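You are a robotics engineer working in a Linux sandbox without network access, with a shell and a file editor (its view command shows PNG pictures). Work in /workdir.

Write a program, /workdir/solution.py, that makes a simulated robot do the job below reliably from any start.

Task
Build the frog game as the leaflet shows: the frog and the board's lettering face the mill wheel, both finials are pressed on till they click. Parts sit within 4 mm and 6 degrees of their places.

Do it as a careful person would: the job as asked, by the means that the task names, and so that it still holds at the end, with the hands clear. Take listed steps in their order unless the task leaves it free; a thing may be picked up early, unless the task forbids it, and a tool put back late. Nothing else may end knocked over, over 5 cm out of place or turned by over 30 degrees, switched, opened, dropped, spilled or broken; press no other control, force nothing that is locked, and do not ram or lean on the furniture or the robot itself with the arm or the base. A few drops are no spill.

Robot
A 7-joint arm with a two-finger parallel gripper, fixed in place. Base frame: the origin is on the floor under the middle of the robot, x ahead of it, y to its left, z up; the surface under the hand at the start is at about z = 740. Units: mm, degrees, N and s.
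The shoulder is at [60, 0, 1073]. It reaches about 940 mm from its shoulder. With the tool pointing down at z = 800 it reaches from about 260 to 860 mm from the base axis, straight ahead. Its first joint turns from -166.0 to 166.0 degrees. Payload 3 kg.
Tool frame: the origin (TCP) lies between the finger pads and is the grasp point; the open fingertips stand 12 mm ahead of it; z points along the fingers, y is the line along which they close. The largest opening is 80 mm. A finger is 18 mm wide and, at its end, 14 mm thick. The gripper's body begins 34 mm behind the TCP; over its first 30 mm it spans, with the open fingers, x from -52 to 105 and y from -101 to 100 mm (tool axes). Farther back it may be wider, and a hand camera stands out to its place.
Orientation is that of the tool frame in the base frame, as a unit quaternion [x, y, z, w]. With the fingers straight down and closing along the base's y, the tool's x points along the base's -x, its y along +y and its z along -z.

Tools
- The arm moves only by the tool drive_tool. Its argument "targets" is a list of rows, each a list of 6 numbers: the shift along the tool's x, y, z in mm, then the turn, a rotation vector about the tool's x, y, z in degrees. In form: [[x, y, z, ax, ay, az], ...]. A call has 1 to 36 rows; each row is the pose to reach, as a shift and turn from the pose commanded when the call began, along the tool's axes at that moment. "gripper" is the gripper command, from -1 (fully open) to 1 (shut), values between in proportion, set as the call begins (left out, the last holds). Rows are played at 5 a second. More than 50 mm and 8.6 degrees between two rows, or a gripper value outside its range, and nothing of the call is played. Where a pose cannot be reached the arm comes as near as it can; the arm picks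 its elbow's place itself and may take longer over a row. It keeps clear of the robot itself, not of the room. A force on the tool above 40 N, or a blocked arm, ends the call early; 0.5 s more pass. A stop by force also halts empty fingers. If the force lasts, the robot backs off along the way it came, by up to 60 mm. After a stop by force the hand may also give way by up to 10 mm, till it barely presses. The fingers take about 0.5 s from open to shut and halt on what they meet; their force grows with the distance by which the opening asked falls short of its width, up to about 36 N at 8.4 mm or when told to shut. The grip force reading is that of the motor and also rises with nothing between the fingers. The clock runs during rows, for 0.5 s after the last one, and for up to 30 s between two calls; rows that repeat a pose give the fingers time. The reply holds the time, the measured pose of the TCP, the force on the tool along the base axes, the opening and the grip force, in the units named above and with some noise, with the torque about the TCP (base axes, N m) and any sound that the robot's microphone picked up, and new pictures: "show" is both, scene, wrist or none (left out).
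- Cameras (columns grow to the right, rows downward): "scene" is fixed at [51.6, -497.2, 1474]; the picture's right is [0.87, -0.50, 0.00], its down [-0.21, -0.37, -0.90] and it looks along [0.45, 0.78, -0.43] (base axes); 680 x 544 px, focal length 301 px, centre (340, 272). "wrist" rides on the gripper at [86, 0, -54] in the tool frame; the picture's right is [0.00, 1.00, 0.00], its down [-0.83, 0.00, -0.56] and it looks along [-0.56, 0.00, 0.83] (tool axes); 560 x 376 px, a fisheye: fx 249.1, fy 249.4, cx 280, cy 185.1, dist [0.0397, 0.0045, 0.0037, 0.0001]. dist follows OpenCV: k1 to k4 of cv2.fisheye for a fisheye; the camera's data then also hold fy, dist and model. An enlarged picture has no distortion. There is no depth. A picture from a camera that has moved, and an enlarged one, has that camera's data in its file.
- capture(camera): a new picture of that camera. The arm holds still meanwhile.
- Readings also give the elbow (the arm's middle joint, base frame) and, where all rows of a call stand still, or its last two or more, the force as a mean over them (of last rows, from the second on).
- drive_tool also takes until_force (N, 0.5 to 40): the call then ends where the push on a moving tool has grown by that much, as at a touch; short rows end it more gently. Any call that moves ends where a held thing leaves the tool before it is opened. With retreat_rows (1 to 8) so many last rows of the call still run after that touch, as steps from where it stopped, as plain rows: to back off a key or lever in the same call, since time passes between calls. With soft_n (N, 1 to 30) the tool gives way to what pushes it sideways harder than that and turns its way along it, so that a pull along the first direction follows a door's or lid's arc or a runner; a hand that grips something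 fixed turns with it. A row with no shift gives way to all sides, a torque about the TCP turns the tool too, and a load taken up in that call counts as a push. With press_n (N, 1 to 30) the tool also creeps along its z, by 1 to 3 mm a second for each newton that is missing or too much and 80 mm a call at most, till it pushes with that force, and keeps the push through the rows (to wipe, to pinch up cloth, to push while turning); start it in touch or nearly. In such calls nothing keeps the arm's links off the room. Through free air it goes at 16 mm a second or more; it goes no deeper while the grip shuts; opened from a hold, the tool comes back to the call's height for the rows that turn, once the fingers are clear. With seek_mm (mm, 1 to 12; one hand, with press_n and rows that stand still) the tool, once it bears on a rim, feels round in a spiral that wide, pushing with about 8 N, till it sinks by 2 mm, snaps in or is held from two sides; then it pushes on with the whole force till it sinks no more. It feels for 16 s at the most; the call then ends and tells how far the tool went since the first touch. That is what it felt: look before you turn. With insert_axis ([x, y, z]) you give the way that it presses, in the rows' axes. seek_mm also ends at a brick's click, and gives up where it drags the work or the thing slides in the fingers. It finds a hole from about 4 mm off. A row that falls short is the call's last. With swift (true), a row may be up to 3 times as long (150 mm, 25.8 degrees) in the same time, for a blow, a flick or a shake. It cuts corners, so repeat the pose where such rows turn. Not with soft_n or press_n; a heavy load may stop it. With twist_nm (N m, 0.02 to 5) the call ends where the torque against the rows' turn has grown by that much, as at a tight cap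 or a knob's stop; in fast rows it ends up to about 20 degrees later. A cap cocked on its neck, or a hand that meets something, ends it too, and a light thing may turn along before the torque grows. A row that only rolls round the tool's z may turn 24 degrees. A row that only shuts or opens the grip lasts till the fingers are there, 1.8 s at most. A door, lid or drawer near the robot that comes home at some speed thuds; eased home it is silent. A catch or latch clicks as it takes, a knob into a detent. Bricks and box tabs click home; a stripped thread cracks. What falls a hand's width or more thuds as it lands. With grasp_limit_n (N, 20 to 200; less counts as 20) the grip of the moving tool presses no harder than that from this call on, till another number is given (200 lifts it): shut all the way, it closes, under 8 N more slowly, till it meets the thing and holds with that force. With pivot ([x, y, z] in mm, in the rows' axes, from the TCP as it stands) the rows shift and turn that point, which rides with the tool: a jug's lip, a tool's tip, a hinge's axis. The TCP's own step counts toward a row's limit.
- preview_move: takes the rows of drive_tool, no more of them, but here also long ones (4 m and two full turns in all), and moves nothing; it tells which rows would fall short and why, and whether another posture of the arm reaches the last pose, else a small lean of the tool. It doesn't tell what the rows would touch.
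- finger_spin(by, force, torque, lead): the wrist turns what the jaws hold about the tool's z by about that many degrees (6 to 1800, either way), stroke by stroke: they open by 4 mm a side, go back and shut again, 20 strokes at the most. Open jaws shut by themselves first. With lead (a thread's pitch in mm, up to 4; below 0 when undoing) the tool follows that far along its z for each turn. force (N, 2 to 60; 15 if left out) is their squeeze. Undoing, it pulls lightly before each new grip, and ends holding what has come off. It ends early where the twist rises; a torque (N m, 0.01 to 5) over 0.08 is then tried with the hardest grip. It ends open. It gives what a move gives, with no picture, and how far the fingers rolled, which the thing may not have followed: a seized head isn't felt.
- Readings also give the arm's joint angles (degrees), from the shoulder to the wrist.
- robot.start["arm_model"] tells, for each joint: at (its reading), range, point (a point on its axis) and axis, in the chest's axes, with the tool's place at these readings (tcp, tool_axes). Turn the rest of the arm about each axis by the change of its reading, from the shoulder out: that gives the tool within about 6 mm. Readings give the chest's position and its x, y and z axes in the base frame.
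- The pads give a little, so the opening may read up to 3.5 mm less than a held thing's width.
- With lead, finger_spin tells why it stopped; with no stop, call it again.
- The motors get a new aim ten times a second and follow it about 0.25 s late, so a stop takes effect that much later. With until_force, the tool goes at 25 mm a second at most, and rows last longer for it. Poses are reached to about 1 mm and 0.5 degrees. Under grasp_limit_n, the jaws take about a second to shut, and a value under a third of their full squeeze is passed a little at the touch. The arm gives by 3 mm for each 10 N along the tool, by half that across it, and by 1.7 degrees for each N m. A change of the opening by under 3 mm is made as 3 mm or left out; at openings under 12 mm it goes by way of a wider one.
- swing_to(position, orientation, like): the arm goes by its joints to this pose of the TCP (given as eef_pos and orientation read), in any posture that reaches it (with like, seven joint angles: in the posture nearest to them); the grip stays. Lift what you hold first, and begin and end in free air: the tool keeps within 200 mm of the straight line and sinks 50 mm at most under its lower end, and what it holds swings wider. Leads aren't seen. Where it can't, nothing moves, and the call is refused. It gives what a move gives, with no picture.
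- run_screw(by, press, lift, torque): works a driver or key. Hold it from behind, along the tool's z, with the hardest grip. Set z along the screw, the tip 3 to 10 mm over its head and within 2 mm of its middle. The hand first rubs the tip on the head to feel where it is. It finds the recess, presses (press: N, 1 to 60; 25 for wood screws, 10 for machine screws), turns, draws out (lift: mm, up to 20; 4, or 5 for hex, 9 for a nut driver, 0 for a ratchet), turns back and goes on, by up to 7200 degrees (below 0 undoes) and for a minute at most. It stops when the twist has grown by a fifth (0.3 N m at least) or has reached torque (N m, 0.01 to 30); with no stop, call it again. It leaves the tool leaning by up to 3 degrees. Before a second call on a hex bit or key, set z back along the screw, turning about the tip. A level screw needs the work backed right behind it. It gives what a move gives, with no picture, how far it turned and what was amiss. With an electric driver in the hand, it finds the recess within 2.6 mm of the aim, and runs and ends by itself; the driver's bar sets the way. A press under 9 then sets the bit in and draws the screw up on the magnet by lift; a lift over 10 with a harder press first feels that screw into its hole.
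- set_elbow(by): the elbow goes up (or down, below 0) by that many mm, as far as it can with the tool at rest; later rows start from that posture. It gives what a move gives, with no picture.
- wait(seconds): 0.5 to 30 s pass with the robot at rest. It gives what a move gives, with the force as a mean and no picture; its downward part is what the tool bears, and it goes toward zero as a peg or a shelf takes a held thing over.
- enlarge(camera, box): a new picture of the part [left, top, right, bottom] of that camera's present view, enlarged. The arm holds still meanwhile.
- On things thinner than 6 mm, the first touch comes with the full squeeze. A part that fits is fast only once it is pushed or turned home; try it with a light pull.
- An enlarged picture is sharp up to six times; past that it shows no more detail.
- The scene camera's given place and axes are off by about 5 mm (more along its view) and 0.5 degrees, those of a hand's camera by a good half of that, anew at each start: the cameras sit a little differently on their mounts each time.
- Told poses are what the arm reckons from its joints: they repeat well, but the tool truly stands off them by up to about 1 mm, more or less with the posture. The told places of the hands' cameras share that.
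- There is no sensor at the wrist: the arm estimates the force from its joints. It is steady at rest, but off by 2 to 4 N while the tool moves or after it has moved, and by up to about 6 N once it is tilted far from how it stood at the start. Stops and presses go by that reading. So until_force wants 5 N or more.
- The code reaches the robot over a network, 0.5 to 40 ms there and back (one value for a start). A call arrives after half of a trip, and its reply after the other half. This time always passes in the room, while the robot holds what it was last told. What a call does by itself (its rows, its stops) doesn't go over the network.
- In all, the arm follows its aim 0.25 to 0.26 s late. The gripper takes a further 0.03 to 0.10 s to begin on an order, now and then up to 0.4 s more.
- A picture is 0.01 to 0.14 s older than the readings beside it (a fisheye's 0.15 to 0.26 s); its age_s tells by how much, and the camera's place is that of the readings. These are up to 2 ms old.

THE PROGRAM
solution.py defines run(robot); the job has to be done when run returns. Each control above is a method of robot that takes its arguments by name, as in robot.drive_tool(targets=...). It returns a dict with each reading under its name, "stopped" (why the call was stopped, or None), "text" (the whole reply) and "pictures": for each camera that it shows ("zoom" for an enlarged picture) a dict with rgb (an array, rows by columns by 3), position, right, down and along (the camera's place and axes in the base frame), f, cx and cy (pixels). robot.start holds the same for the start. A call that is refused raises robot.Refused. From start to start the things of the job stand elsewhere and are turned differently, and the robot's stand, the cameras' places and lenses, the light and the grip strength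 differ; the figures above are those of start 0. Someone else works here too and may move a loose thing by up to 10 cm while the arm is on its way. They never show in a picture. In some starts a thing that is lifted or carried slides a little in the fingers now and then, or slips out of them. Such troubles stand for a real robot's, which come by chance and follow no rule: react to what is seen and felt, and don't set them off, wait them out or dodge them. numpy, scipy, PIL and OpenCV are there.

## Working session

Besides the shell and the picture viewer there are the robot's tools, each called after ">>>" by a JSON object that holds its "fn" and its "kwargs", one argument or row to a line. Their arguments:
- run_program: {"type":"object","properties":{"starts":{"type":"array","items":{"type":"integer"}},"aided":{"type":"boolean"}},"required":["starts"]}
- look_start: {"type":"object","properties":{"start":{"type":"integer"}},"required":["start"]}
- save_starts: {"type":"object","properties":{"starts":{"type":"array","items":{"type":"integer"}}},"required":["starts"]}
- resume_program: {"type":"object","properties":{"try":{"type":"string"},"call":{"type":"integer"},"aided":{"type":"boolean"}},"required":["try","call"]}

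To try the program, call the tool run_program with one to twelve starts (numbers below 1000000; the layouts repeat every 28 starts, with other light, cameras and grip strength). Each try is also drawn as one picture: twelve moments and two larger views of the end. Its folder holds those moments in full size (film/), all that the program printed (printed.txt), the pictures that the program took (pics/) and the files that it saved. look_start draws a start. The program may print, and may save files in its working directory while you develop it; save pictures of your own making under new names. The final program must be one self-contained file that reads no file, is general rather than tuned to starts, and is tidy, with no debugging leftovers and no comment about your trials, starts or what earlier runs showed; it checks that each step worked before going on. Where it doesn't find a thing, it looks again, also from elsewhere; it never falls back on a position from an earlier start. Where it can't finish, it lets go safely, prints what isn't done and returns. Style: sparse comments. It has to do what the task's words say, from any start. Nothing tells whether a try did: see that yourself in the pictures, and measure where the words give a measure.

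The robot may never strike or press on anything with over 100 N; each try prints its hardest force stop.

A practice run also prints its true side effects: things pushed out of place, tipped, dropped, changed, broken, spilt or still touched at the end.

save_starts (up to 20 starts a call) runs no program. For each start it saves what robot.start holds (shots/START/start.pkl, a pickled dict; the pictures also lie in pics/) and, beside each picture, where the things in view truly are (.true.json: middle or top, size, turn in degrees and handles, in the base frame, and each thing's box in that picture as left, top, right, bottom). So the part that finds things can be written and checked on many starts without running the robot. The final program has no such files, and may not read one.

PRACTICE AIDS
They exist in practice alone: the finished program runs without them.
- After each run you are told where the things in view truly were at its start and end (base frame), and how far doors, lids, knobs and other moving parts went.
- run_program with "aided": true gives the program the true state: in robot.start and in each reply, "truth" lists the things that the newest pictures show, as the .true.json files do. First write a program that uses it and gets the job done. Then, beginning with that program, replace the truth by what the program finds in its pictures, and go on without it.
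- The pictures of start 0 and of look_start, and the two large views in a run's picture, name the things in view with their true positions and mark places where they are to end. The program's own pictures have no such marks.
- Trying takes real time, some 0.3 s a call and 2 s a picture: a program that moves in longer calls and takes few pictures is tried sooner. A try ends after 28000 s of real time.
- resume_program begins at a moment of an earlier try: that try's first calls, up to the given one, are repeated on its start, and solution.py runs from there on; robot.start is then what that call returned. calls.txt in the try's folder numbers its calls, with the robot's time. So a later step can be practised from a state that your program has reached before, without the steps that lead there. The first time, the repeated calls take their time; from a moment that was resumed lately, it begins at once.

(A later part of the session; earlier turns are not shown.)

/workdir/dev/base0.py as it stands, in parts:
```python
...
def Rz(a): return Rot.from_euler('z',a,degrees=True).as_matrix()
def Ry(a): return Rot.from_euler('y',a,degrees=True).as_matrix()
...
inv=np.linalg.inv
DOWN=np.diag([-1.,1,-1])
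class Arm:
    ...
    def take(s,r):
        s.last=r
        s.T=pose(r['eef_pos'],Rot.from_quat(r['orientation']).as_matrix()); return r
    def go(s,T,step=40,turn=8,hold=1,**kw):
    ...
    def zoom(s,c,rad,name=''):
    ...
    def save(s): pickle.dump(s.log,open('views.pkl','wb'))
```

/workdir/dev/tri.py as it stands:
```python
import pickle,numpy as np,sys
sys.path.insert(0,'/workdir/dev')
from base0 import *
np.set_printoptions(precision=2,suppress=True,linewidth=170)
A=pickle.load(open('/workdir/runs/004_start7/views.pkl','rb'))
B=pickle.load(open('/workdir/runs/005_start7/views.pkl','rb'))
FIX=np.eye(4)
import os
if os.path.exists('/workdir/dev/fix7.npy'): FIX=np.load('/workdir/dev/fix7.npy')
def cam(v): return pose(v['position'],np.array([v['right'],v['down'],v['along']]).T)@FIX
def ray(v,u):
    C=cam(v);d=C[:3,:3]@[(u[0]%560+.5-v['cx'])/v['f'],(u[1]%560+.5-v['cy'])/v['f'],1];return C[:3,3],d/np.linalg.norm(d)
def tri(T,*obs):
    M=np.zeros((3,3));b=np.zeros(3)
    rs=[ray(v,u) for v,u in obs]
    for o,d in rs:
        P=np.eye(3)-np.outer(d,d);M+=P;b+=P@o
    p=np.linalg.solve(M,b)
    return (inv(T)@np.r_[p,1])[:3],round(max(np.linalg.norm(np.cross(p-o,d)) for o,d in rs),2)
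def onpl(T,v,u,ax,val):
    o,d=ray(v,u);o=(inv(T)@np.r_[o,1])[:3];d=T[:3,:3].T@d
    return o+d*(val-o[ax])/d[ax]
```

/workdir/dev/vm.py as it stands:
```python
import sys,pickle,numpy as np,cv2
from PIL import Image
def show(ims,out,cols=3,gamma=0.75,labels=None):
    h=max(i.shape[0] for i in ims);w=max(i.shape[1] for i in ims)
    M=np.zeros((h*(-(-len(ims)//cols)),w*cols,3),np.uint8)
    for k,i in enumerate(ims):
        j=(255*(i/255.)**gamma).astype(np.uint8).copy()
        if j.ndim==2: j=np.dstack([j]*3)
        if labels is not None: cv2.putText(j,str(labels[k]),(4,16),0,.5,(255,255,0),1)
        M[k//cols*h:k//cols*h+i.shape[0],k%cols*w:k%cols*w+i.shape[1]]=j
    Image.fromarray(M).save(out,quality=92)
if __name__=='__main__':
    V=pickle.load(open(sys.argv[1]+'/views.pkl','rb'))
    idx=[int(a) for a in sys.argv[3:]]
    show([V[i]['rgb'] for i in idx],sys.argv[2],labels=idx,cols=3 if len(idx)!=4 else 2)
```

```bash
cd /workdir; mkdir -p src; cat > src/a_geometry.py <<'E'
"""Builds the frog game. Lengths are in mm, angles in degrees, poses are 4x4 matrices."""
import itertools
from dataclasses import dataclass

import cv2
import numpy as np
from numpy.linalg import inv, norm
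from scipy.spatial import ConvexHull
from scipy.spatial.transform import Rotation

# ---------------------------------------------------------------- geometry

EX, EY, EZ = np.eye(3)


def shift(x=0.0, y=0.0, z=0.0):
    T = np.eye(4)
    T[:3, 3] = x, y, z
    return T


def twist(v):
    T = shift(*v[:3])
    T[:3, :3] = cv2.Rodrigues(np.radians(np.array(v[3:], float)))[0]
    return T


def untwist(T):
    return np.r_[T[:3, 3], Rotation.from_matrix(T[:3, :3]).as_rotvec(degrees=True)]


def rx(a):
    return twist([0, 0, 0, a, 0, 0])


def ry(a):
    return twist([0, 0, 0, 0, a, 0])


def rz(a):
    return twist([0, 0, 0, 0, 0, a])


def frame(origin, axes):
    T = shift(*origin)
    T[:3, :3] = axes
    return T


def apply(T, points):
    return np.asarray(points, float) @ T[:3, :3].T + T[:3, 3]


def unit(v):
    return v / np.maximum(norm(v, axis=-1, keepdims=True), 1e-9)


def heading(v):
    return np.degrees(np.arctan2(v[1], v[0]))


def angle(a, b):
    return np.degrees(np.arccos(np.clip(unit(a) @ unit(b), -1, 1)))


def apart(A, B):
    v = untwist(inv(A) @ B)
    return norm(v[:3]), norm(v[3:])


def raised(T, height):
    return shift(z=height) @ T


def circle(radius, n=24):
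    a = np.arange(n) * 2 * np.pi / n
    return radius * np.c_[np.cos(a), np.sin(a), np.zeros(n)]


def along(a, b, spacing):
    n = max(1, int(round(norm(b - a) / spacing)))
    return a + np.outer((np.arange(n) + 0.5) / n, b - a)


class Solid:
    """A convex piece. One without a colour only hides and blocks other things."""

    def __init__(self, points, colour=None):
        hull = ConvexHull(np.asarray(points, float))
        self.colour = colour
        self.corners = hull.points[hull.vertices]
        self.triangles = hull.points[hull.simplices]
        self.planes = hull.equations[np.unique(hull.equations.round(4), axis=0, return_index=True)[1]]
        self.edges = []
        normals = hull.equations[:, :3]
        for i, neighbours in enumerate(hull.neighbors if colour else []):
            for k, j in enumerate(neighbours):
                if j > i and normals[i] @ normals[j] < 0.99999:
                    a, b = hull.points[np.delete(hull.simplices[i], k)]
                    self.edges.append((a, b, normals[i], normals[j], normals[i] + normals[j], colour))


def box(xs, ys, zs, colour=None):
    return Solid(list(itertools.product(xs, ys, zs)), colour)


def lathe(profile, colour=None, T=np.eye(4), n=20):
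    return Solid(apply(T, np.vstack([circle(r, n) + z * EZ for r, z in profile])), colour)


def prism(outline, axis, limits, colour=None):
    return Solid([np.insert(np.array(p, float), axis, v) for p in outline for v in limits], colour)


def ellipsoid(centre, radii, colour=None, pitch=0.0):
    a = np.radians(np.arange(0, 181, 30))
    T = shift(*centre) @ rx(pitch) @ np.diag([*radii, 1.0])
    return lathe(list(zip(np.sin(a), np.cos(a))), colour, T, 14)


def rim(loop, normal, colour):
    """Edges of a hole or a printed mark in a face of the given colour."""
    loop = np.asarray(loop, float)
    middle = loop.mean(0)
    return [(a, b, normal, normal, middle - (a + b) / 2, colour) for a, b in zip(loop, np.roll(loop, 1, 0))]


class Model:
    """A rigid thing made of convex pieces, with sample points along its edges."""

    def __init__(self, solids, rims=(), spacing=3.0):
        self.solids = solids
        self.corners = np.vstack([s.corners for s in solids])
        self.low, self.high = self.corners.min(0), self.corners.max(0)
        self.middle = (self.low + self.high) / 2
        self.radius = norm(self.corners - self.middle, axis=1).max()
        self.hull = self.corners[ConvexHull(self.corners).vertices]
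        rows = [(p, unit(b - a), n1, n2, unit(out), colour)
                for a, b, n1, n2, out, colour in [e for s in solids for e in s.edges] + list(rims)
                for p in along(a, b, spacing)]
        if rows:
            self.points, self.tangents, self.left, self.right, self.outward, self.colours = map(np.array, zip(*rows))
            bend = np.sum(self.left * self.right, axis=1)
            self.flat, self.sharp = bend > 0.99999, bend < 0.75

    def hides(self, eye, points):
        """Which of the segments from the eye to the points pass through the thing."""
        rays = points - eye
        t = np.clip(rays @ (self.middle - eye) / np.sum(rays * rays, axis=1), 0, 1)
        near = np.flatnonzero(norm(eye + t[:, None] * rays - self.middle, axis=1) < self.radius)
        hidden = np.zeros(len(points), bool)
        for solid in self.solids if len(near) else []:
            rate = rays[near] @ solid.planes[:, :3].T + 1e-12
            t = -(solid.planes[:, :3] @ eye + solid.planes[:, 3]) / rate
            enter = np.where(rate < 0, t, 0).max(1)
            hidden[near] |= enter < np.where(rate > 0, t, 1).min(1).clip(None, 1)
        return hidden

    def clearance(self, points, limit):
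        """A lower bound on the distance of the points from the thing, up to the limit."""
        points = points[np.all((points > self.low - limit) & (points < self.high + limit), axis=1)]
        for solid in self.solids if len(points) else []:
            limit = min(limit, (points @ solid.planes[:, :3].T + solid.planes[:, 3]).max(1).min())
        return limit

    def skin(self, spacing):
        """Points spread over the surface."""
        points = [self.hull]
        for a, b, c in np.vstack([s.triangles for s in self.solids]):
            n = int(2 * max(norm(a - b), norm(b - c), norm(c - a)) / spacing) + 1
            i, j = np.triu_indices(n + 1)
            points.append(a + np.outer(i / n, b - a) + np.outer(1 - j / n, c - a))
        points = np.vstack(points)
        return points[np.unique(np.floor(points / spacing), axis=0, return_index=True)[1]]


E
cat > src/c_vision.py <<'E'
# ---------------------------------------------------------------- seeing

# Bounds on log(red / green) and log(green / blue), after balancing on the bench's wood.
COLOURS = {
    "green": (-1.6, -0.12, -0.1, 0.75),
    "lime": (-1.0, -0.08, 0.6, 3.0),
    "red": (0.75, 3.0, -0.4, 0.8),
    "yellow": (0.05, 0.6, 1.0, 4.0),
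    "brass": (0.05, 1.0, 0.9, 4.0),
    "wood": (0.2, 0.7, 0.35, 1.3),
    "brown": (0.5, 1.2, -0.1, 0.9),
    "grey": (-0.12, 0.3, -0.3, 0.4),
}


def chroma(rgb):
    logs = np.log(rgb + np.float32(4))
    return logs[..., 0] - logs[..., 1], logs[..., 1] - logs[..., 2]


def likeness(rgb, colour):
    a, b = chroma(rgb)
    a0, a1, b0, b1 = COLOURS[colour]
    inside = np.minimum(np.minimum(a - a0, a1 - a), 0.6 * np.minimum(b - b0, b1 - b))
    return np.clip(0.5 + inside / 0.16, 0, 1)


def camera_pose(picture):
    axes = np.array([picture["right"], picture["down"], picture["along"]]).T
    return frame(picture["position"], Rotation.from_matrix(axes).as_matrix())


def to_pixels(lens, points):
    """Projects points given in the camera's frame."""
    xy, z = points[..., :2], points[..., 2:]
    if lens.get("model") == "fisheye":
        theta = np.minimum(np.arctan2(norm(xy, axis=-1, keepdims=True), z), 1.6)
        flat = unit(xy) * theta * np.polyval([*lens["dist"][::-1], 1], theta ** 2)
    else:
        flat = xy / np.maximum(z, 1.0)
    return flat * [lens["f"], lens.get("fy", lens["f"])] + [lens["cx"] - 0.5, lens["cy"] - 0.5]


def sample(image, pixels):
    grid = pixels.astype(np.float32)
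    return cv2.remap(image, grid[..., 0], grid[..., 1], cv2.INTER_LINEAR, borderMode=cv2.BORDER_REPLICATE)


class Camera:
    """What is learnt about a camera: the error of its mount, and its colour balance."""

    def __init__(self):
        self.error = np.eye(4)
        self.gains = np.ones(3, np.float32)


class View:
    def __init__(self, picture, camera, screens=()):
        self.lens, self.camera, self.screens = picture, camera, list(screens)
        self.told = camera_pose(picture)
        self.size = np.array(picture["rgb"].shape[1::-1])
        self.rgb = cv2.GaussianBlur(picture["rgb"].astype(np.float32), (0, 0), 0.7) * camera.gains

    @property
    def pose(self):
        return self.told @ self.camera.error

    def project(self, points):
        return to_pixels(self.lens, apply(inv(self.pose), points))

    def shows(self, points, screens=(), border=4):
        pixels = self.project(points)
        seen = np.all((pixels > border) & (pixels < self.size - 1 - border), axis=1)
        for model, T in [*self.screens, *screens]:
            seen[seen] = ~model.hides(apply(inv(T), self.pose[:3, 3]), apply(inv(T), points[seen]))
        return seen


def visible_edges(model, T, view, screens=()):
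    """Indices of the edge samples in sight, and which of them bound a colour."""
    eye = apply(inv(T), view.pose[:3, 3])
    sight = unit(eye - model.points)
    left, right = np.sum(model.left * sight, axis=1), np.sum(model.right * sight, axis=1)
    front = np.minimum(left, right) > 0.12
    outline = (left * right < 0) | (front & model.flat)
    index = np.flatnonzero((outline | front & model.sharp) & (abs(np.sum(model.tangents * sight, axis=1)) < 0.95))
    probes = model.points[index] + 0.15 * model.outward[index] + 0.6 * sight[index]
    index = index[view.shows(apply(T, probes), [(model, T), *screens])]
    return index, outline[index]


@dataclass
class Matches:
    view: View
    points: np.ndarray
    normals: np.ndarray
    pixels: np.ndarray
    weights: np.ndarray
    outline: np.ndarray
    coloured: np.ndarray
    scale: np.ndarray

    def misfit(self, camera_from_thing):
        pixels = to_pixels(self.view.lens, apply(camera_from_thing, self.points))
        return np.sum((pixels - self.pixels) * self.normals, axis=1) / self.scale


def match_edges(model, T, view, screens, reach):
    """Looks for the picture's edge within reach of each visible edge sample."""
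    index, outline = visible_edges(model, T, view, screens)
    if len(index) < 5:
        return None
    points = model.points[index]
    pixels, ahead, outside = (view.project(apply(T, points + 0.1 * step))
                              for step in (0, model.tangents[index], model.outward[index]))
    tangents = unit(ahead - pixels)
    normals = tangents[:, ::-1] * [1, -1]
    normals *= np.where(np.sum(normals * (outside - pixels), axis=1) < 0, -1, 1)[:, None]
    scale = view.lens["f"] / apply(inv(view.pose) @ T, points)[:, 2]
    span = np.maximum(reach * scale, 1.5)[:, None]
    n = int(min(np.median(span), 60)) + 5
    steps = np.arange(-n, n + 1.0)
    line = pixels[:, None] + steps[:, None] * normals[:, None]
    strip = sum(sample(view.rgb, line + k * tangents[:, None]) for k in (-1.5, 0, 1.5)) / 3
    slope = norm(np.gradient(strip, axis=1), axis=2)
    own = np.zeros(slope.shape)
    for colour in set(model.colours[index]):
        rows = model.colours[index] == colour
        own[rows] = likeness(strip[rows], colour)
    inner, outer = np.roll(own, 3, axis=1), np.roll(own, -3, axis=1)
    contrast = slope / (slope + 2 + 0.03 * strip.mean(2))
    peaks = (slope >= np.roll(slope, 1, axis=1)) & (slope > np.roll(slope, -1, axis=1)) & (contrast > 0.25)
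    merit = contrast * np.where(outline[:, None], 0.15 + inner * (0.85 - 0.55 * outer), 0.1 + 0.2 * inner)
    score = merit * peaks * np.exp(-(steps / span) ** 2) * (abs(steps) < np.minimum(n - 2, 1.5 * span))
    rows, best = np.arange(len(index)), score.argmax(1).clip(1, 2 * n - 1)
    before, at, after = (slope[rows, best + k] for k in (-1, 0, 1))
    offset = steps[best] + np.clip(0.5 * (after - before) / np.maximum(2 * at - before - after, 1e-6), -0.5, 0.5)
    weights = merit[rows, best] * (score[rows, best] > 0)
    return Matches(view, points, normals, pixels + offset[:, None] * normals, weights, outline,
                   inner[rows, best], scale)


def solve(misfit, x, sigma, weights, width, rounds=3):
    """Robust Gauss-Newton steps with a Gaussian prior about zero."""
    for _ in range(rounds):
        r = misfit(x)
        J = np.array([misfit(x + d) - r for d in 1e-3 * np.eye(len(x))]).T / 1e-3
        w = weights / (1 + (r / width) ** 2) ** 2 / (2 * width) ** 2
        H = J.T @ (J * w[:, None]) + np.diag(sigma ** -2.0)
        x = x - np.linalg.solve(H, J.T @ (w * r) + x / sigma ** 2)
    return x


@dataclass
class Fit:
    pose: np.ndarray
    quality: float = 0.0
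    count: int = 0


def fit(model, guess, views, sigma, screens=(), pivot=None, reaches=(5, 3, 1.5, 0.8, 0.6)):
    """Moves the model onto the edges in the views. Sigma is the prior, in the pivot's frame."""
    pivot = shift(*guess[:3, 3]) if pivot is None else pivot
    local, x = inv(pivot) @ guess, np.zeros(6)
    for reach in reaches:
        found = [m for v in views if (m := match_edges(model, pivot @ twist(x) @ local, v, screens, reach))]
        if not found:
            return Fit(guess)
        cameras = [inv(m.view.pose) @ pivot for m in found]

        def misfit(x):
            return np.concatenate([m.misfit(C @ twist(x) @ local) for m, C in zip(found, cameras)])

        weights, outline, coloured, scale = (np.concatenate([getattr(m, name) for m in found])
                                             for name in ("weights", "outline", "coloured", "scale"))
        x = solve(misfit, x, np.array(sigma, float), weights, np.maximum(0.5 * reach, 0.7 / scale))
    good = (abs(misfit(x)) < np.maximum(0.6, 1.2 / scale)) & (weights > 0) & (coloured > 0.3)
    return Fit(pivot @ twist(x) @ local, good[outline].sum() / (outline.sum() + 3), int(outline.sum()))


def calibrate(camera, model, T, views, screens=()):
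    """Finds the error of the camera's mount from views of one thing from several sides."""
    sigma = np.r_[3, 3, 3, 0.4, 0.4, 0.4, 20, 20, 0.7, 0.05, 0.05, 5, [0.15, 0.15, 0.15, 0.02, 0.02, 0.02] * len(views)]
    x = np.r_[untwist(camera.error), np.zeros(len(sigma) - 6)]
    found = []
    for view in views:
        own = fit(model, T, [view], (8, 8, 8, 1, 1, 2), screens, reaches=(8, 5, 3, 1.5, 0.8))
        found.append(match_edges(model, own.pose, view, screens, 0.8))

    def misfit(x):
        return np.concatenate([m.misfit(inv(m.view.told @ twist(x[:6]) @ twist(wobble)) @ T @ twist(x[6:12]))
                               for m, wobble in zip(found, x[12:].reshape(-1, 6))])

    for width in (8, 2, 0.6, 0.3):
        weights = np.concatenate([m.weights for m in found]) * (width / 0.3) ** 2
        x = solve(misfit, x, sigma, weights, width, 2)
    camera.error = twist(x[:6])
    return T @ twist(x[6:12]), abs(x[12:] / sigma[12:]).max()


E
cat > dev/shape.py <<'E'
import sys,pickle
sys.path.insert(0,'/workdir/dev')
exec(open('/workdir/src/a_geometry.py').read());exec(open('/workdir/src/c_vision.py').read())
from vm import show
from scipy.spatial import cKDTree
np.set_printoptions(precision=2,suppress=True,linewidth=170)
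def fingers(g):
    S=[box((-52,35),(-101,101),(-110,-34))]
    for s in (1,-1):
        S.append(Solid([(x,s*(g/2+y),z) for x in(-10.5,10.5) for y,z in((-1,13),(15,13),(-1,-12),(30,-36),(10,-36))]))
    return Model(S)
def mk(v,cam): return View(v,cam,[(fingers(v['gap']),v['T'])])
def overlay(view,items,screens=(),s=1):
    im=cv2.resize(view.lens['rgb'],None,fx=s,fy=s,interpolation=cv2.INTER_CUBIC).copy()
    for m,T in items:
        i,o=visible_edges(m,T,view,screens)
        for u,oo in zip(view.project(apply(T,m.points[i])),o):
            u=(u+.5)*s-.5
            cv2.circle(im,(int(u[0]*16),int(u[1]*16)),10,(0,255,255) if oo else (0,0,255),-1,cv2.LINE_AA,4)
    return im
def shapefit(build,p,free,groups,iters=(3,1.5,0.8,0.6),quiet=False):
    # groups: list of [T,views,sigma,screens]
    p=dict(p);X=[np.zeros(6) for g in groups]
    for reach in iters:
        m=build(p);obs=[]
        for gi,(T,views,sg,sc) in enumerate(groups):
            for v in views:
                k=match_edges(m,T@twist(X[gi]),v,sc,reach)
                if k: obs.append((gi,k))
        def res(m,X):
            out=[]
            tree=cKDTree(np.c_[m.points,3*m.outward,3*abs(m.tangents)])
            for (gi,k),key in zip(obs,keys):
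                j=tree.query(key)[1]
                P=m.points[j]+m.tangents[j]*np.sum((k.points-m.points[j])*m.tangents[j],1)[:,None]
                u=k.view.project(apply(groups[gi][0]@twist(X[gi]),P))
                out.append(np.sum((u-k.pixels)*k.normals,1)/k.scale)
            return np.concatenate(out)
        keys=[]
        for gi,k in obs:
            i,_=visible_edges(m,groups[gi][0]@twist(X[gi]),k.view,groups[gi][3])
            keys.append(np.c_[m.points[i],3*m.outward[i],3*abs(m.tangents[i])])
        r=res(m,X);J=[]
        for n in free:
            q=dict(p);q[n]+=.02;J.append((res(build(q),X)-r)/.02)
        for gi in range(len(groups)):
            for d in np.eye(6):
                Y=list(X);Y[gi]=X[gi]+d*.001;J.append((res(m,Y)-r)/.001)
        J=np.array(J).T;J[abs(J)>8]=0
        w0=np.concatenate([k.weights*np.minimum(k.scale/3,1) for _,k in obs])
        sg=np.r_[[3.]*len(free),np.concatenate([g[2] for g in groups])];x0=np.r_[[0.]*len(free),np.concatenate(X)]
        d=np.zeros(len(sg))
        for _ in range(5):
            rr=r+J@d;w=w0/(1+(rr/(.4*reach))**2)**2/.5**2
            H=J.T@(J*w[:,None])+np.diag(sg**-2.)
            d=-np.linalg.solve(H,J.T@(w*r)+x0/sg**2)
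        for n,dd in zip(free,d): p[n]+=dd
        X=[x+dd for x,dd in zip(X,d[len(free):].reshape(-1,6))]
    sd=np.sqrt(np.diag(inv(H)))
    print('med res',np.median(abs(rr[w0>0])).round(3),' '.join(f'{n}={p[n]:.2f}({s:.2f})' for n,s in zip(free,sd)))
    Ts=[g[0]@twist(x) for g,x in zip(groups,X)]
    if not quiet:
        for x in X: print('  dpose',x)
    return p,Ts
A=pickle.load(open('/workdir/runs/004_start7/views.pkl','rb'))
B=pickle.load(open('/workdir/runs/005_start7/views.pkl','rb'))
E
cat > dev/m_table.py <<'E'
from shape import *
def build(p):
    g=type('P',(),p);H=g.H
    S=[box((-150,150),(-110,110),(H-g.th,H),'green'),box((-149,149),(-109,109),(0,H-g.th))]
    R=rim(circle(g.r0)+[0,g.wy,H],EZ,'green')
    for s in(1,-1):
        for a,b in((g.px-g.ro,g.px-g.ri),(g.px+g.ri,g.px+g.ro)):
            S.append(box((s*a,s*b),(g.ry0,g.ry1),(H,H+g.rh),'wood'))
        S.append(box((s*(g.px-g.ro),s*(g.px+g.ro)),(g.ry0,g.ry2),(H,H+g.rh),'wood'))
        S.append(box((s*g.fxi,s*g.fxo),(g.fy-g.fyo,g.fy+g.fyo),(H,H+g.fh),'wood'))
        S.append(box((-g.fxo,g.fxo),(g.fy+s*g.fyi,g.fy+s*g.fyo),(H,H+g.fh),'wood'))
        for t in (1,-1):
            S.append(prism([(g.wy+t*y,H+z) for y,z in((g.ki,0),(g.ko,0),(g.ko,g.kh),(g.kc,g.kh),(g.ki,g.kz))],0,(s*g.kx0,s*g.kx1),'grey'))
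        S.append(box((s*g.kx0,s*g.kx1),(g.wy-g.ko,g.wy+g.ko),(H,H+g.ks),'grey'))
        S.append(box((s*g.kx2,s*g.kx3),(g.wy-g.ko,g.wy+g.ko),(H,H+g.kp),'grey'))
        R+=rim(circle(g.r1)+[s*g.hx,g.hy,H],EZ,'green')+rim(circle(g.r2)+[s*g.bx,g.by,H],EZ,'green')
        for t in(1,-1): R+=rim(circle(g.r3,16)+[s*g.hx+t*g.hs,g.hy,H],EZ,'green')
        R+=rim([(s*g.px+a*g.m,g.py+b*g.m,H) for a,b in((1,1),(1,-1),(-1,-1),(-1,1))],EZ,'green')
    return Model(S,R,3)
p=dict(H=68,th=16,r0=21,wy=-52,px=132,ro=10,ri=4.5,ry0=-90,ry1=72,ry2=-84,rh=10,fxi=24.5,fxo=29,fy=40,fyo=36,fyi=32,fh=5,ki=3.5,ko=11,kh=34,kc=8,kz=27,kx0=25,kx1=31,ks=20,kx2=34,kx3=36,kp=32,r1=16,hx=80,hy=-52,r2=21,bx=80,by=42,r3=4.6,hs=26,m=7.3,py=93)
cam=Camera();V=[mk(v,cam) for v in A]
T=shift(354,464,740)@rz(-54)
for it in range(3):
    T,w=calibrate(cam,build(p),frame([T[0,3],T[1,3],740],rz(heading(T[:,0]))[:3,:3]),[V[i] for i in(0,1,2,3,4,5,6,13,20)])
    print(untwist(cam.error),untwist(T),w)
    groups=[[T,[V[i] for i in idx],[.15,.15,.15,.02,.02,.02],[]] for idx in([0],[1],[2],[5],range(6,13),range(13,20),range(20,23))]
    p,Ts=shapefit(build,p,[k for k in p if k!='H'],groups,(2.5,1.5,.8) if it==0 else (1,.6),quiet=it<2)
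np.save('fix7.npy',cam.error)
m=build(p)
show([overlay(V[i],[(m,Ts[g])]) for i,g in((11,4),(18,5),(22,6),(10,4),(21,6),(13,5))],'../v/a.jpg')
E
cd dev; time python3 m_table.py
```

```text
[ 2.89 -1.25 -1.07  0.09 -0.19  0.18] [354.53 464.24 739.13   0.3   -0.09 -54.11] 1.7441579980360304
med res 0.158 th=19.10(0.16) r0=21.00(0.06) wy=-53.66(0.05) px=132.37(0.03) ro=8.19(0.02) ri=4.60(0.02) ry0=-91.88(0.07) ry1=70.07(0.09) ry2=-86.06(0.17) rh=8.77(0.07) fxi=24.73(0.05) fxo=28.64(0.04) fy=39.34(0.05) fyo=35.87(0.04) fyi=31.68(0.06) fh=5.60(0.08) ki=3.38(0.20) ko=9.77(0.05) kh=32.70(0.16) kc=6.93(0.15) kz=26.03(0.82) kx0=25.14(0.05) kx1=30.07(0.07) ks=19.74(0.38) kx2=33.72(0.08) kx3=35.71(0.06) kp=30.11(0.16) r1=15.99(0.05) hx=80.16(0.05) hy=-53.87(0.05) r2=20.93(0.04) bx=80.11(0.06) by=40.15(0.06) r3=4.44(0.04) hs=26.02(0.06) m=7.24(0.06) py=92.17(0.08)
[ 2.36 -0.92 -2.59  0.03 -0.08 -0.05] [354.6  464.23 741.02   0.13   0.02 -53.86] 2.624730549400658
med res 0.129 th=19.76(0.15) r0=21.06(0.06) wy=-53.94(0.05) px=132.35(0.03) ro=8.20(0.02) ri=4.58(0.02) ry0=-92.03(0.07) ry1=69.90(0.10) ry2=-86.19(0.17) rh=8.67(0.07) fxi=24.73(0.05) fxo=28.65(0.04) fy=39.17(0.05) fyo=35.91(0.05) fyi=31.72(0.06) fh=5.63(0.08) ki=3.43(0.20) ko=9.89(0.05) kh=32.35(0.16) kc=6.95(0.15) kz=25.98(0.79) kx0=25.11(0.05) kx1=30.06(0.07) ks=19.47(0.38) kx2=33.74(0.09) kx3=35.72(0.07) kp=29.72(0.18) r1=16.02(0.05) hx=80.11(0.05) hy=-54.07(0.05) r2=20.94(0.04) bx=80.11(0.06) by=39.99(0.06) r3=4.48(0.04) hs=25.99(0.06) m=7.25(0.06) py=92.08(0.09)
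[ 2.29 -0.8  -2.67  0.04 -0.06 -0.09] [354.63 464.25 741.16   0.05   0.05 -53.81] 2.9236753727790528
med res 0.128 th=19.92(0.14) r0=21.08(0.06) wy=-54.04(0.05) px=132.34(0.03) ro=8.20(0.02) ri=4.58(0.02) ry0=-92.08(0.07) ry1=69.84(0.10) ry2=-86.25(0.16) rh=8.65(0.07) fxi=24.73(0.05) fxo=28.65(0.04) fy=39.11(0.05) fyo=35.91(0.05) fyi=31.74(0.07) fh=5.65(0.08) ki=3.43(0.20) ko=9.91(0.05) kh=32.28(0.17) kc=6.95(0.15) kz=25.87(0.78) kx0=25.11(0.05) kx1=30.06(0.07) ks=19.36(0.38) kx2=33.74(0.09) kx3=35.73(0.07) kp=29.61(0.18) r1=16.03(0.05) hx=80.10(0.05) hy=-54.15(0.05) r2=20.94(0.04) bx=80.12(0.06) by=39.93(0.06) r3=4.49(0.04) hs=25.98(0.06) m=7.24(0.06) py=92.05(0.09)
  dpose [ 0.12 -0.21 -0.12  0.    0.   -0.  ]
  dpose [ 0.02  0.05 -0.03 -0.   -0.    0.  ]
  dpose [-0.25  0.09 -0.26  0.   -0.    0.01]
  dpose [ 0.07  0.06  0.15 -0.    0.   -0.  ]
  dpose [-0.12  0.14 -0.06 -0.   -0.01 -0.02]
  dpose [ 0.22 -0.08 -0.03 -0.02 -0.01 -0.01]
  dpose [-0.18  0.04  0.04 -0.01 -0.01 -0.01]
real	0m22.878s
user	0m25.454s
sys	0m0.304s
```

View /workdir/v/a.jpg

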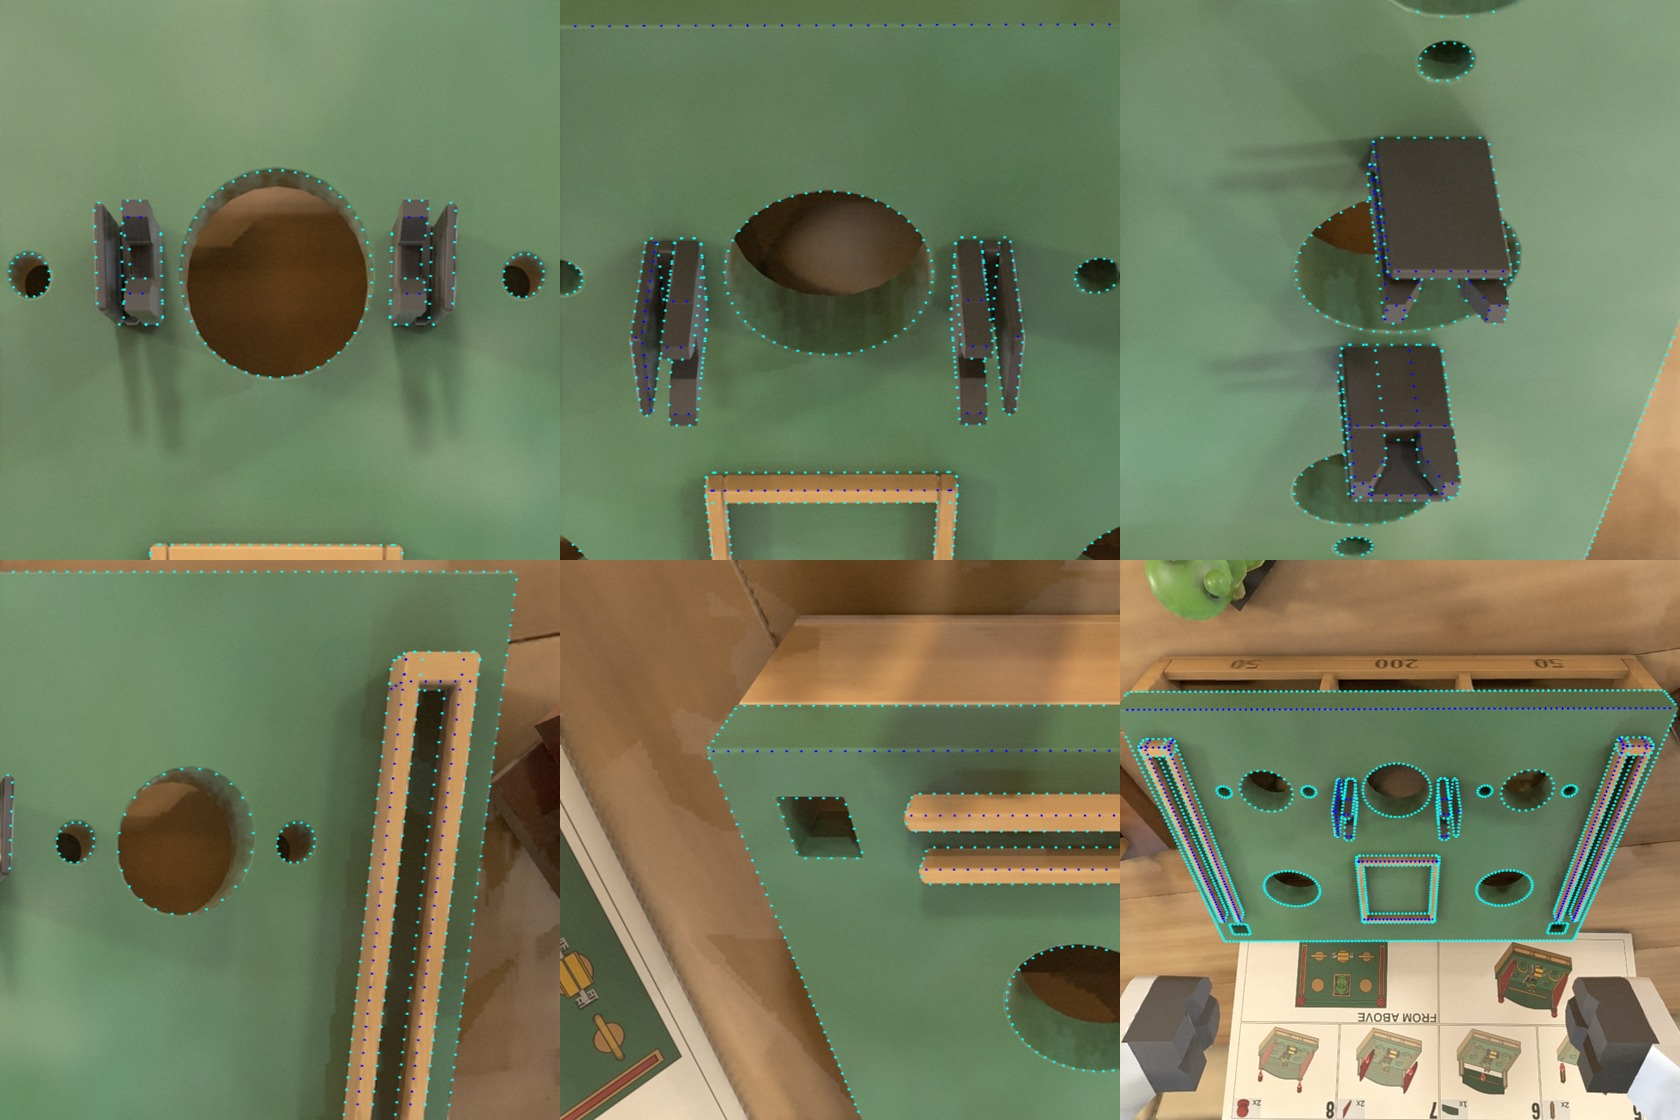

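```bash
cd /workdir; cat > /tmp/t.py <<'E'
import sys;sys.path.insert(0,'/workdir/dev')
from tri import *
T=pose([187,644,748],Rz(-12))
print('side',[onpl(T,B[27],u,0,4)[1:] for u in [(310,1268),(296,1276),(226,1591),(386,1594)]],[onpl(T,B[28],u,0,4)[1:] for u in [(818,1306),(831,1314),(848,1397),(788,1446)]])
T=pose([85,666,748],Rz(78))
print('back',[onpl(T,B[30],u,1,4)[[0,2]] for u in [(1227,1216),(1215,1221),(1178,1348),(1637,1452),(1608,1341),(1602,1332),(1290,1405),(1400,1448),(1480,1460)]])
print('back',[onpl(T,B[26],u,1,-4)[[0,2]] for u in [(1205,935),(1591,937),(1398,970),(1300,961),(1500,962),(1565,825),(1571,830),(1536,870),(1537,880),(1513,905),(1283,942)]])
T=pose([136,655,740],Rz(-12))
print('rack',[onpl(T,B[23],u,2,8) for u in [(1300,164)]],[onpl(T,B[26],u,2,8) for u in [(1259,696),(1540,698)]],[onpl(T,B[27],u,2,26) for u in [(372,1291),(466,1291),(374,1315)]])
T=pose([260,290,740],Rz(81))
print('frog base',[onpl(T,B[19],u,2,10)[:2] for u in [(702,1303),(971,1303),(964,1512),(709,1512)]],tri(T,(B[19],(702,1303)),(B[21],(121,123)),(B[20],(1516,1205))))
print('eye',tri(T,(B[19],(829,1370)),(B[21],(264,342)),(B[20],(1446,1539)),(B[22],(781,425))))
print('eye',tri(T,(B[19],(829,1479)),(B[21],(264,428)),(B[20],(1337,1539)),(B[22],(887,425))))
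print('thigh',tri(T,(B[19],(905,1340)),(B[21],(346,180)),(B[22],(759,170))))
print('body',tri(T,(B[19],(870,1411)),(B[21],(315,260)),(B[22],(835,225))))
print('head',tri(T,(B[19],(785,1422)),(B[21],(216,370)),(B[22],(835,424)),(B[20],(1390,1502))))
print('jaw',tri(T,(B[21],(195,320)),(B[20],(1391,1405))))
print('mouth',tri(T,(B[21],(205,335)),(B[20],(1391,1450))))
print('foot',tri(T,(B[21],(152,160)),(B[20],(1469,1234))))
print('leaflet',tri(np.eye(4),(A[6],(117,478)),(A[20],(115,942))))
T=pose([562,663,740],Rz(-56))
print('leaflet',tri(T,(A[6],(117,478)),(A[20],(115,942))),tri(T,(A[6],(525,490)),(A[20],(115,942))))
import json
v=json.load(open('/workdir/runs/003_start26/pics/002_zoom.json'))
import glob
for f in glob.glob('/workdir/shots/*/pics/*.true.json'):
    for t in json.load(open(f))['things']:
        if t['name'] not in('game table','corner post','hoop','back board','side board','frog','mill wheel','finial','post holder'): print(f[15:18],t)
E
python3 /tmp/t.py
cat > dev/m_parts.py <<'E'
from shape import *
cam=Camera();cam.error=np.load('fix7.npy');V=[mk(v,cam) for v in B]
ims=[]
G=lambda p:type('P',(),p)
def fin(p):
    g=G(p);a=np.radians(np.arange(0,181,30))
    return Model([lathe([(g.r0,0),(g.r0,g.h0)],'red',n=32),lathe([(g.r1,g.h0),(g.r1,g.c)],'red'),lathe(list(zip(g.r*np.sin(a),g.c+g.r*np.cos(a))),'red')],rim(circle(g.b),-EZ,'red'),2)
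p=dict(r0=14,h0=5.5,r1=9,c=21,r=13.4,b=4.3)
F=lambda x,y,a:shift(x,y,754)@rz(a)@ry(92)@shift(z=-17)
gr=[]
for T,idx in((F(587,69,-58),(11,12,13)),(F(490,120,129),(14,))):
    f=fit(fin(p),T,[V[i] for i in idx],(5,5,.5,1,1,10));print(f.quality,untwist(f.pose));gr.append([f.pose,[V[i] for i in idx],[.3,1,1,3,3,.1],[]])
p,Ts=shapefit(fin,p,list(p),gr);ims+=[overlay(V[12],[(fin(p),Ts[0])])];print(Ts[0][:3,2:],Ts[1][:3,2:])
def wheel(p):
    g=G(p)
    return Model([box((-g.l,g.l),(-g.r,g.r),(-g.t,g.t),'yellow'),box((-g.l,g.l),(-g.t,g.t),(-g.r,g.r),'yellow'),lathe([(g.a,-g.L),(g.a,g.L)],'grey',ry(90))],[],2)
p=dict(l=19,r=19,t=1.5,a=3,L=32.5)
p,Ts=shapefit(wheel,p,list(p),[[shift(761,185,754.5)@rz(131)@rx(45),V[15:18],[1,1,1,1,1,1],[]]]);ims+=[overlay(V[17],[(wheel(p),Ts[0])])]
def holder(p):
    g=G(p);R=[]
    for x in(-45,45):
        for s in(-26,26): R+=rim(circle(g.r,16)+[x+s,g.y,g.h],EZ,'brown')
    return Model([box((-g.a,g.a),(-g.b,g.b),(0,g.h),'brown')],R)
def post(p):
    g=G(p);S=[box((-g.c,g.c),(-g.c,g.c),(0,g.h),'wood'),lathe([(g.r,g.h),(g.r,g.H-2),(g.r2,g.H)],'wood',n=16)]
    for a in(1,-1):
        for b in(1,-1):
            S.append(Solid([(a*x,b*y,z) for i,z in((g.i,16),(g.i,g.h-4),(g.j,g.h)) for x in(i,g.o) for y in(i,g.o)],'wood'))
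    return Model(S)
def hoop(p):
    g=G(p);S=[lathe([(g.l,0),(g.l,g.h)],'brass',shift(x=s*g.s),16) for s in(1,-1)]
    rings=[apply(shift(z=g.h)@ry(-a)@shift(x=g.R),circle(g.r,16)) for a in range(0,181,30)]
    return Model(S+[Solid(np.vstack(k),'brass') for k in zip(rings,rings[1:])])
TH=shift(542,239,740)@rz(-38)
pp=dict(c=6,h=113,r=4,H=125,r2=3,i=4.5,j=6,o=11);ph=dict(l=3.8,h=37,s=26,R=26.5,r=4)
print(inv(TH)@[514,292,740,1],inv(TH)@[561,256,740,1],inv(TH)@[488,243,740,1],inv(TH)@[559,188,740,1])
sc=[(post(pp),TH@shift(x,25,6)) for x in(-55,5)]+[(hoop(ph),TH@shift(x,-30,6)) for x in(-45,45)]
p=dict(a=90,b=55,h=22,r=4.5,y=-30)
p,Ts=shapefit(holder,p,list(p),[[TH,V[0:11],[1,1,.3,.1,.1,1],sc]]);TH=Ts[0];H=[(holder(p),TH)];ims+=[overlay(V[4],H,sc)]
sc=[(post(pp),TH@shift(x,25,6)) for x in(-55,5)]+[(hoop(ph),TH@shift(x,-30,6)) for x in(-45,45)]
p,Ts=shapefit(post,pp,list(pp),[[sc[k][1],V[0:11],[1,1,.1,.1,.1,1],H+sc[:k]+sc[k+1:]] for k in(0,1)],(1.5,1,.6,.6));ims+=[overlay(V[i],[(post(p),Ts[0])],H) for i in(1,5)]
p,Ts=shapefit(hoop,ph,list(ph),[[sc[k][1],V[0:11],[1,1,.1,1,.1,1],H+sc[:k]+sc[k+1:]] for k in(2,3)],(1.5,1,.6,.6));ims+=[overlay(V[i],[(hoop(p),Ts[0])],H) for i in(7,)]
show(ims,'../v/a.jpg')
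E
cd dev; time python3 m_parts.py
```

```text
side [array([82.85, -0.36]), array([85.66,  2.3 ]), array([85.86, 90.31]), array([54.71, 90.81])] [array([-82.82,   1.23]), array([-85.37,   3.78]), array([-85.44,  29.12]), array([-70.9 ,  43.18])]
back [array([-120.14,   -0.25]), array([-125.09,    6.26]), array([-125.04,   91.83]), array([122.3 ,  89.93]), array([122.86,   7.12]), array([119.75,   0.39]), array([-74.21, 108.55]), array([-21.84, 118.99]), array([ 19.86, 116.54])]
back [array([124.29,  90.67]), array([-124.49,   90.59]), array([ -0.27, 113.78]), array([ 61.22, 108.17]), array([-64.19, 108.11]), array([-122.08,    0.58]), array([-125.74,    5.11]), array([-95.67,  39.77]), array([-95.3 ,  47.89]), array([-76.7 ,  67.49]), array([73.45, 95.27])]
rack [array([ 68.74, -79.32,   8.  ])] [array([71.01, 79.13,  8.  ]), array([ 70.65, -79.71,   8.  ])] [array([66.54, 64.48, 26.  ]), array([66.68, 44.09, 26.  ]), array([59.39, 65.22, 26.  ])]
frog base [array([-23.21, -31.85]), array([-23.39,  30.39]), array([24.62, 30.45]), array([ 24.85, -31.74])] (array([-23.04, -31.74,  11.12]), np.float64(0.14))
eye (array([-9.48, -1.59, 67.63]), np.float64(0.22))
eye (array([10.79, -1.64, 67.64]), np.float64(0.35))
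thigh (array([-14.66,  14.94,  19.04]), np.float64(0.53))
body (array([ 0.34,  7.76, 27.09]), np.float64(0.87))
head (array([  0.59, -10.01,  63.58]), np.float64(1.04))
jaw (array([  1.13, -15.39,  46.76]), np.float64(0.1))
mouth (array([  0.31, -12.69,  54.24]), np.float64(0.95))
foot (array([-14.49, -25.47,  12.5 ]), np.float64(0.44))
leaflet (array([467.15, 441.11, 929.2 ]), np.float64(14.69))
leaflet (array([ 130.91, -202.71,  189.2 ]), np.float64(14.69)) (array([-212.85,  -95.93,    2.74]), np.float64(0.11))
21/ {'name': 'board rack', 'centre': [212.0, 602.0, 753.0], 'size': [140.0, 160.0, 26.0], 'yaw': -72.0, 'tilt': 0, 'foot_top_z': [740.0, 766.0], 'box': [274, 97, 354, 188]}
21/ {'name': 'board rack', 'centre': [212.0, 602.0, 753.0], 'size': [140.0, 160.0, 26.0], 'yaw': -72.0, 'tilt': 0, 'foot_top_z': [740.0, 766.0], 'box': [291, 312, 346, 377]}
25/ {'name': 'board rack', 'centre': [250.0, 635.0, 753.0], 'size': [140.0, 160.0, 26.0], 'yaw': -74.0, 'tilt': 0, 'foot_top_z': [740.0, 766.0], 'box': [423, -46, 553, 116]}
25/ {'name': 'board rack', 'centre': [250.0, 635.0, 753.0], 'size': [140.0, 160.0, 26.0], 'yaw': -74.0, 'tilt': 0, 'foot_top_z': [740.0, 766.0], 'box': [374, 347, 456, 419]}
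18/ {'name': 'board rack', 'centre': [206.0, 685.0, 753.0], 'size': [140.0, 160.0, 26.0], 'yaw': -52.0, 'tilt': 0, 'foot_top_z': [740.0, 766.0], 'box': [352, 89, 440, 191]}
18/ {'name': 'board rack', 'centre': [206.0, 685.0, 753.0], 'size': [140.0, 160.0, 26.0], 'yaw': -52.0, 'tilt': 0, 'foot_top_z': [740.0, 766.0], 'box': [189, 274, 211, 293]}
0.5277777777777778 [578.1   82.81 754.36  45.63  83.67 -43.95]
0.6451612903225806 [500.37 106.31 754.62 -98.9   46.68  95.87]
med res 0.182 r0=13.75(0.18) h0=5.58(0.31) r1=8.96(0.26) c=21.97(0.24) r=13.60(0.12) b=0.01(0.44)
  dpose [ 0.15 -0.08 -0.97 -0.7  -1.3  -0.  ]
  dpose [ 0.02  0.1  -0.32  1.23 -0.95 -0.  ]
[[  0.55 577.5 ]
 [ -0.83  83.59]
 [ -0.01 754.25]] [[ -0.62 500.5 ]
 [  0.79 105.99]
 [ -0.01 754.61]]
med res 0.122 l=19.02(0.08) r=18.90(0.09) t=1.37(0.08) a=2.83(0.13) L=32.04(0.14)
  dpose [-0.25 -0.67 -0.03 -0.02  0.32  0.42]
[-54.69  24.53   0.     1.  ] [ 4.51 25.09  0.    1.  ] [-45.02 -30.09   0.     1.  ] [ 44.79 -29.72   0.     1.  ]
med res 0.131 a=90.04(0.08) b=54.69(0.11) h=21.05(0.18) r=5.48(0.16) y=-29.70(0.22)
  dpose [0.15 0.2  0.2  0.   0.01 0.28]
med res 0.082 c=5.91(0.20) h=113.53(0.16) r=4.01(0.10) H=124.62(0.17) r2=3.07(0.20) i=4.35(0.05) j=5.72(0.24) o=11.06(0.03)
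  dpose [-0.16  0.33  0.01 -0.01  0.03  0.08]
  dpose [ 0.06  0.22 -0.01 -0.    0.02 -0.06]
med res 0.263 l=3.90(0.06) h=36.30(0.17) s=26.04(0.07) R=26.52(0.10) r=3.75(0.05)
  dpose [-0.1   0.41  0.    0.56 -0.   -0.02]
  dpose [ 0.24  0.2  -0.    0.36  0.01  0.16]
real	0m3.905s
user	0m4.295s
sys	0m0.211s
```

View /workdir/v/a.jpg

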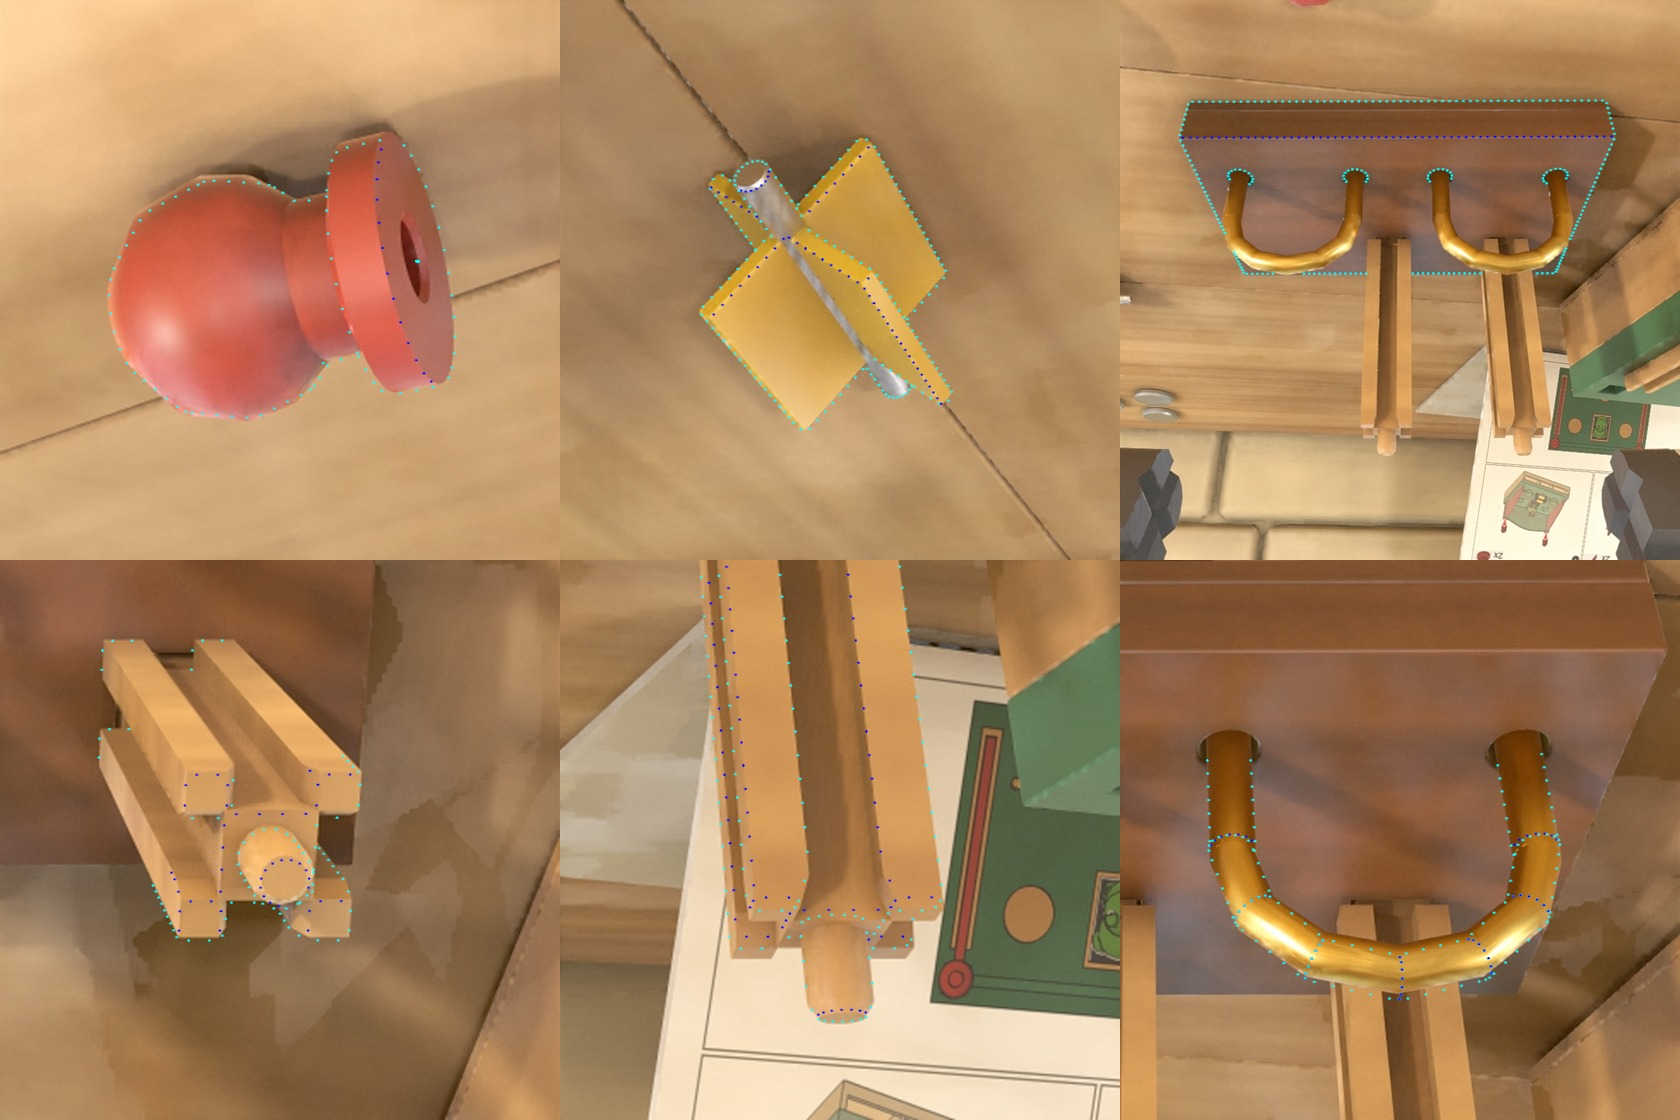

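```bash
cd /workdir; cat dev/base0.py > solution.py; cat >> solution.py <<'E'
import time
def run(robot):
    a=Arm(robot)
    def Z(h): return pose([0,0,h])
    def swing(T,like):
        t=time.time();t0=a.last['time']
        r=a.take(robot.swing_to(position=T[:3,3].tolist(),orientation=Rot.from_matrix(T[:3,:3]).as_quat().tolist(),like=like))
        print('swing',time.time()-t,r['time']-t0,r['text'])
    def test(p,az,tilt,gap,c,rad,name,lift=60,more=()):
        T=pose(p,Rz(az)@Ry(-tilt)@DOWN)
        U=T.copy();U[2,3]=960
        a.go(U,gripper=1-gap/40)
        a.go(Z(30)@T,hold=2);a.go(T,step=10,hold=2);a.go(T)
        r=a.go(T,gripper=1,hold=3);print(name,r['finger_gap'],r['grasp_force'],r['wrist_force'])
        a.go(Z(lift)@T,step=10,hold=3)
        t=time.time()
        a.zoom(np.array(c)+[0,0,lift],rad,name)
        print('zoomtime',time.time()-t)
        for cc,rr in more: a.zoom(np.array(cc)+[0,0,lift],rr,name)
        a.go(Z(8)@T,step=10,until_force=10)
        r=a.go(Z(-3)@T,step=1,until_force=8);print(r['text'])
        r=a.take(robot.wait(seconds=0.5));print(r['text'])
        a.go(a.T,gripper=1-gap/40,hold=2)
        a.go(U)
    a.zoom((a.T@[0,40,0,1])[:3],20)
    swing(pose([500,250,1000],Rz(52)@DOWN),[30,0,0,120,0,60,-22])
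    test([561.3,255.9,842],52,0,50,[561,256,800],70,'post',more=[([561,256,755],20)])
    test([559.3,188,809],142,0,35,[559,188,780],50,'hoop',lift=40,more=[([559,188,750],35)])
    test([559.3,188,783],52,0,76,[559,188,780],50,'hoop2',lift=40,more=[([559+20,188-16,750],15)])
    test([500.5-.62*16,106+.79*16,756],128,45,50,[490,120,754],35,'finial')
    test([500.5-.62*14,106+.79*14,754],128,0,50,[490,120,754],35,'finial')
    test([761,185,763],131,0,55,[761,185,754],45,'wheel')
    test([260.7,290.6,785],171,0,70,[260,290,770],55,'frog')
    test([85,666,850],78,0,35,[85,666,800],130,'back')
    test([187+4,644+20,810],78,0,35,[187,644,790],100,'side')
    a.save()
E
```

```text
(no output)
```

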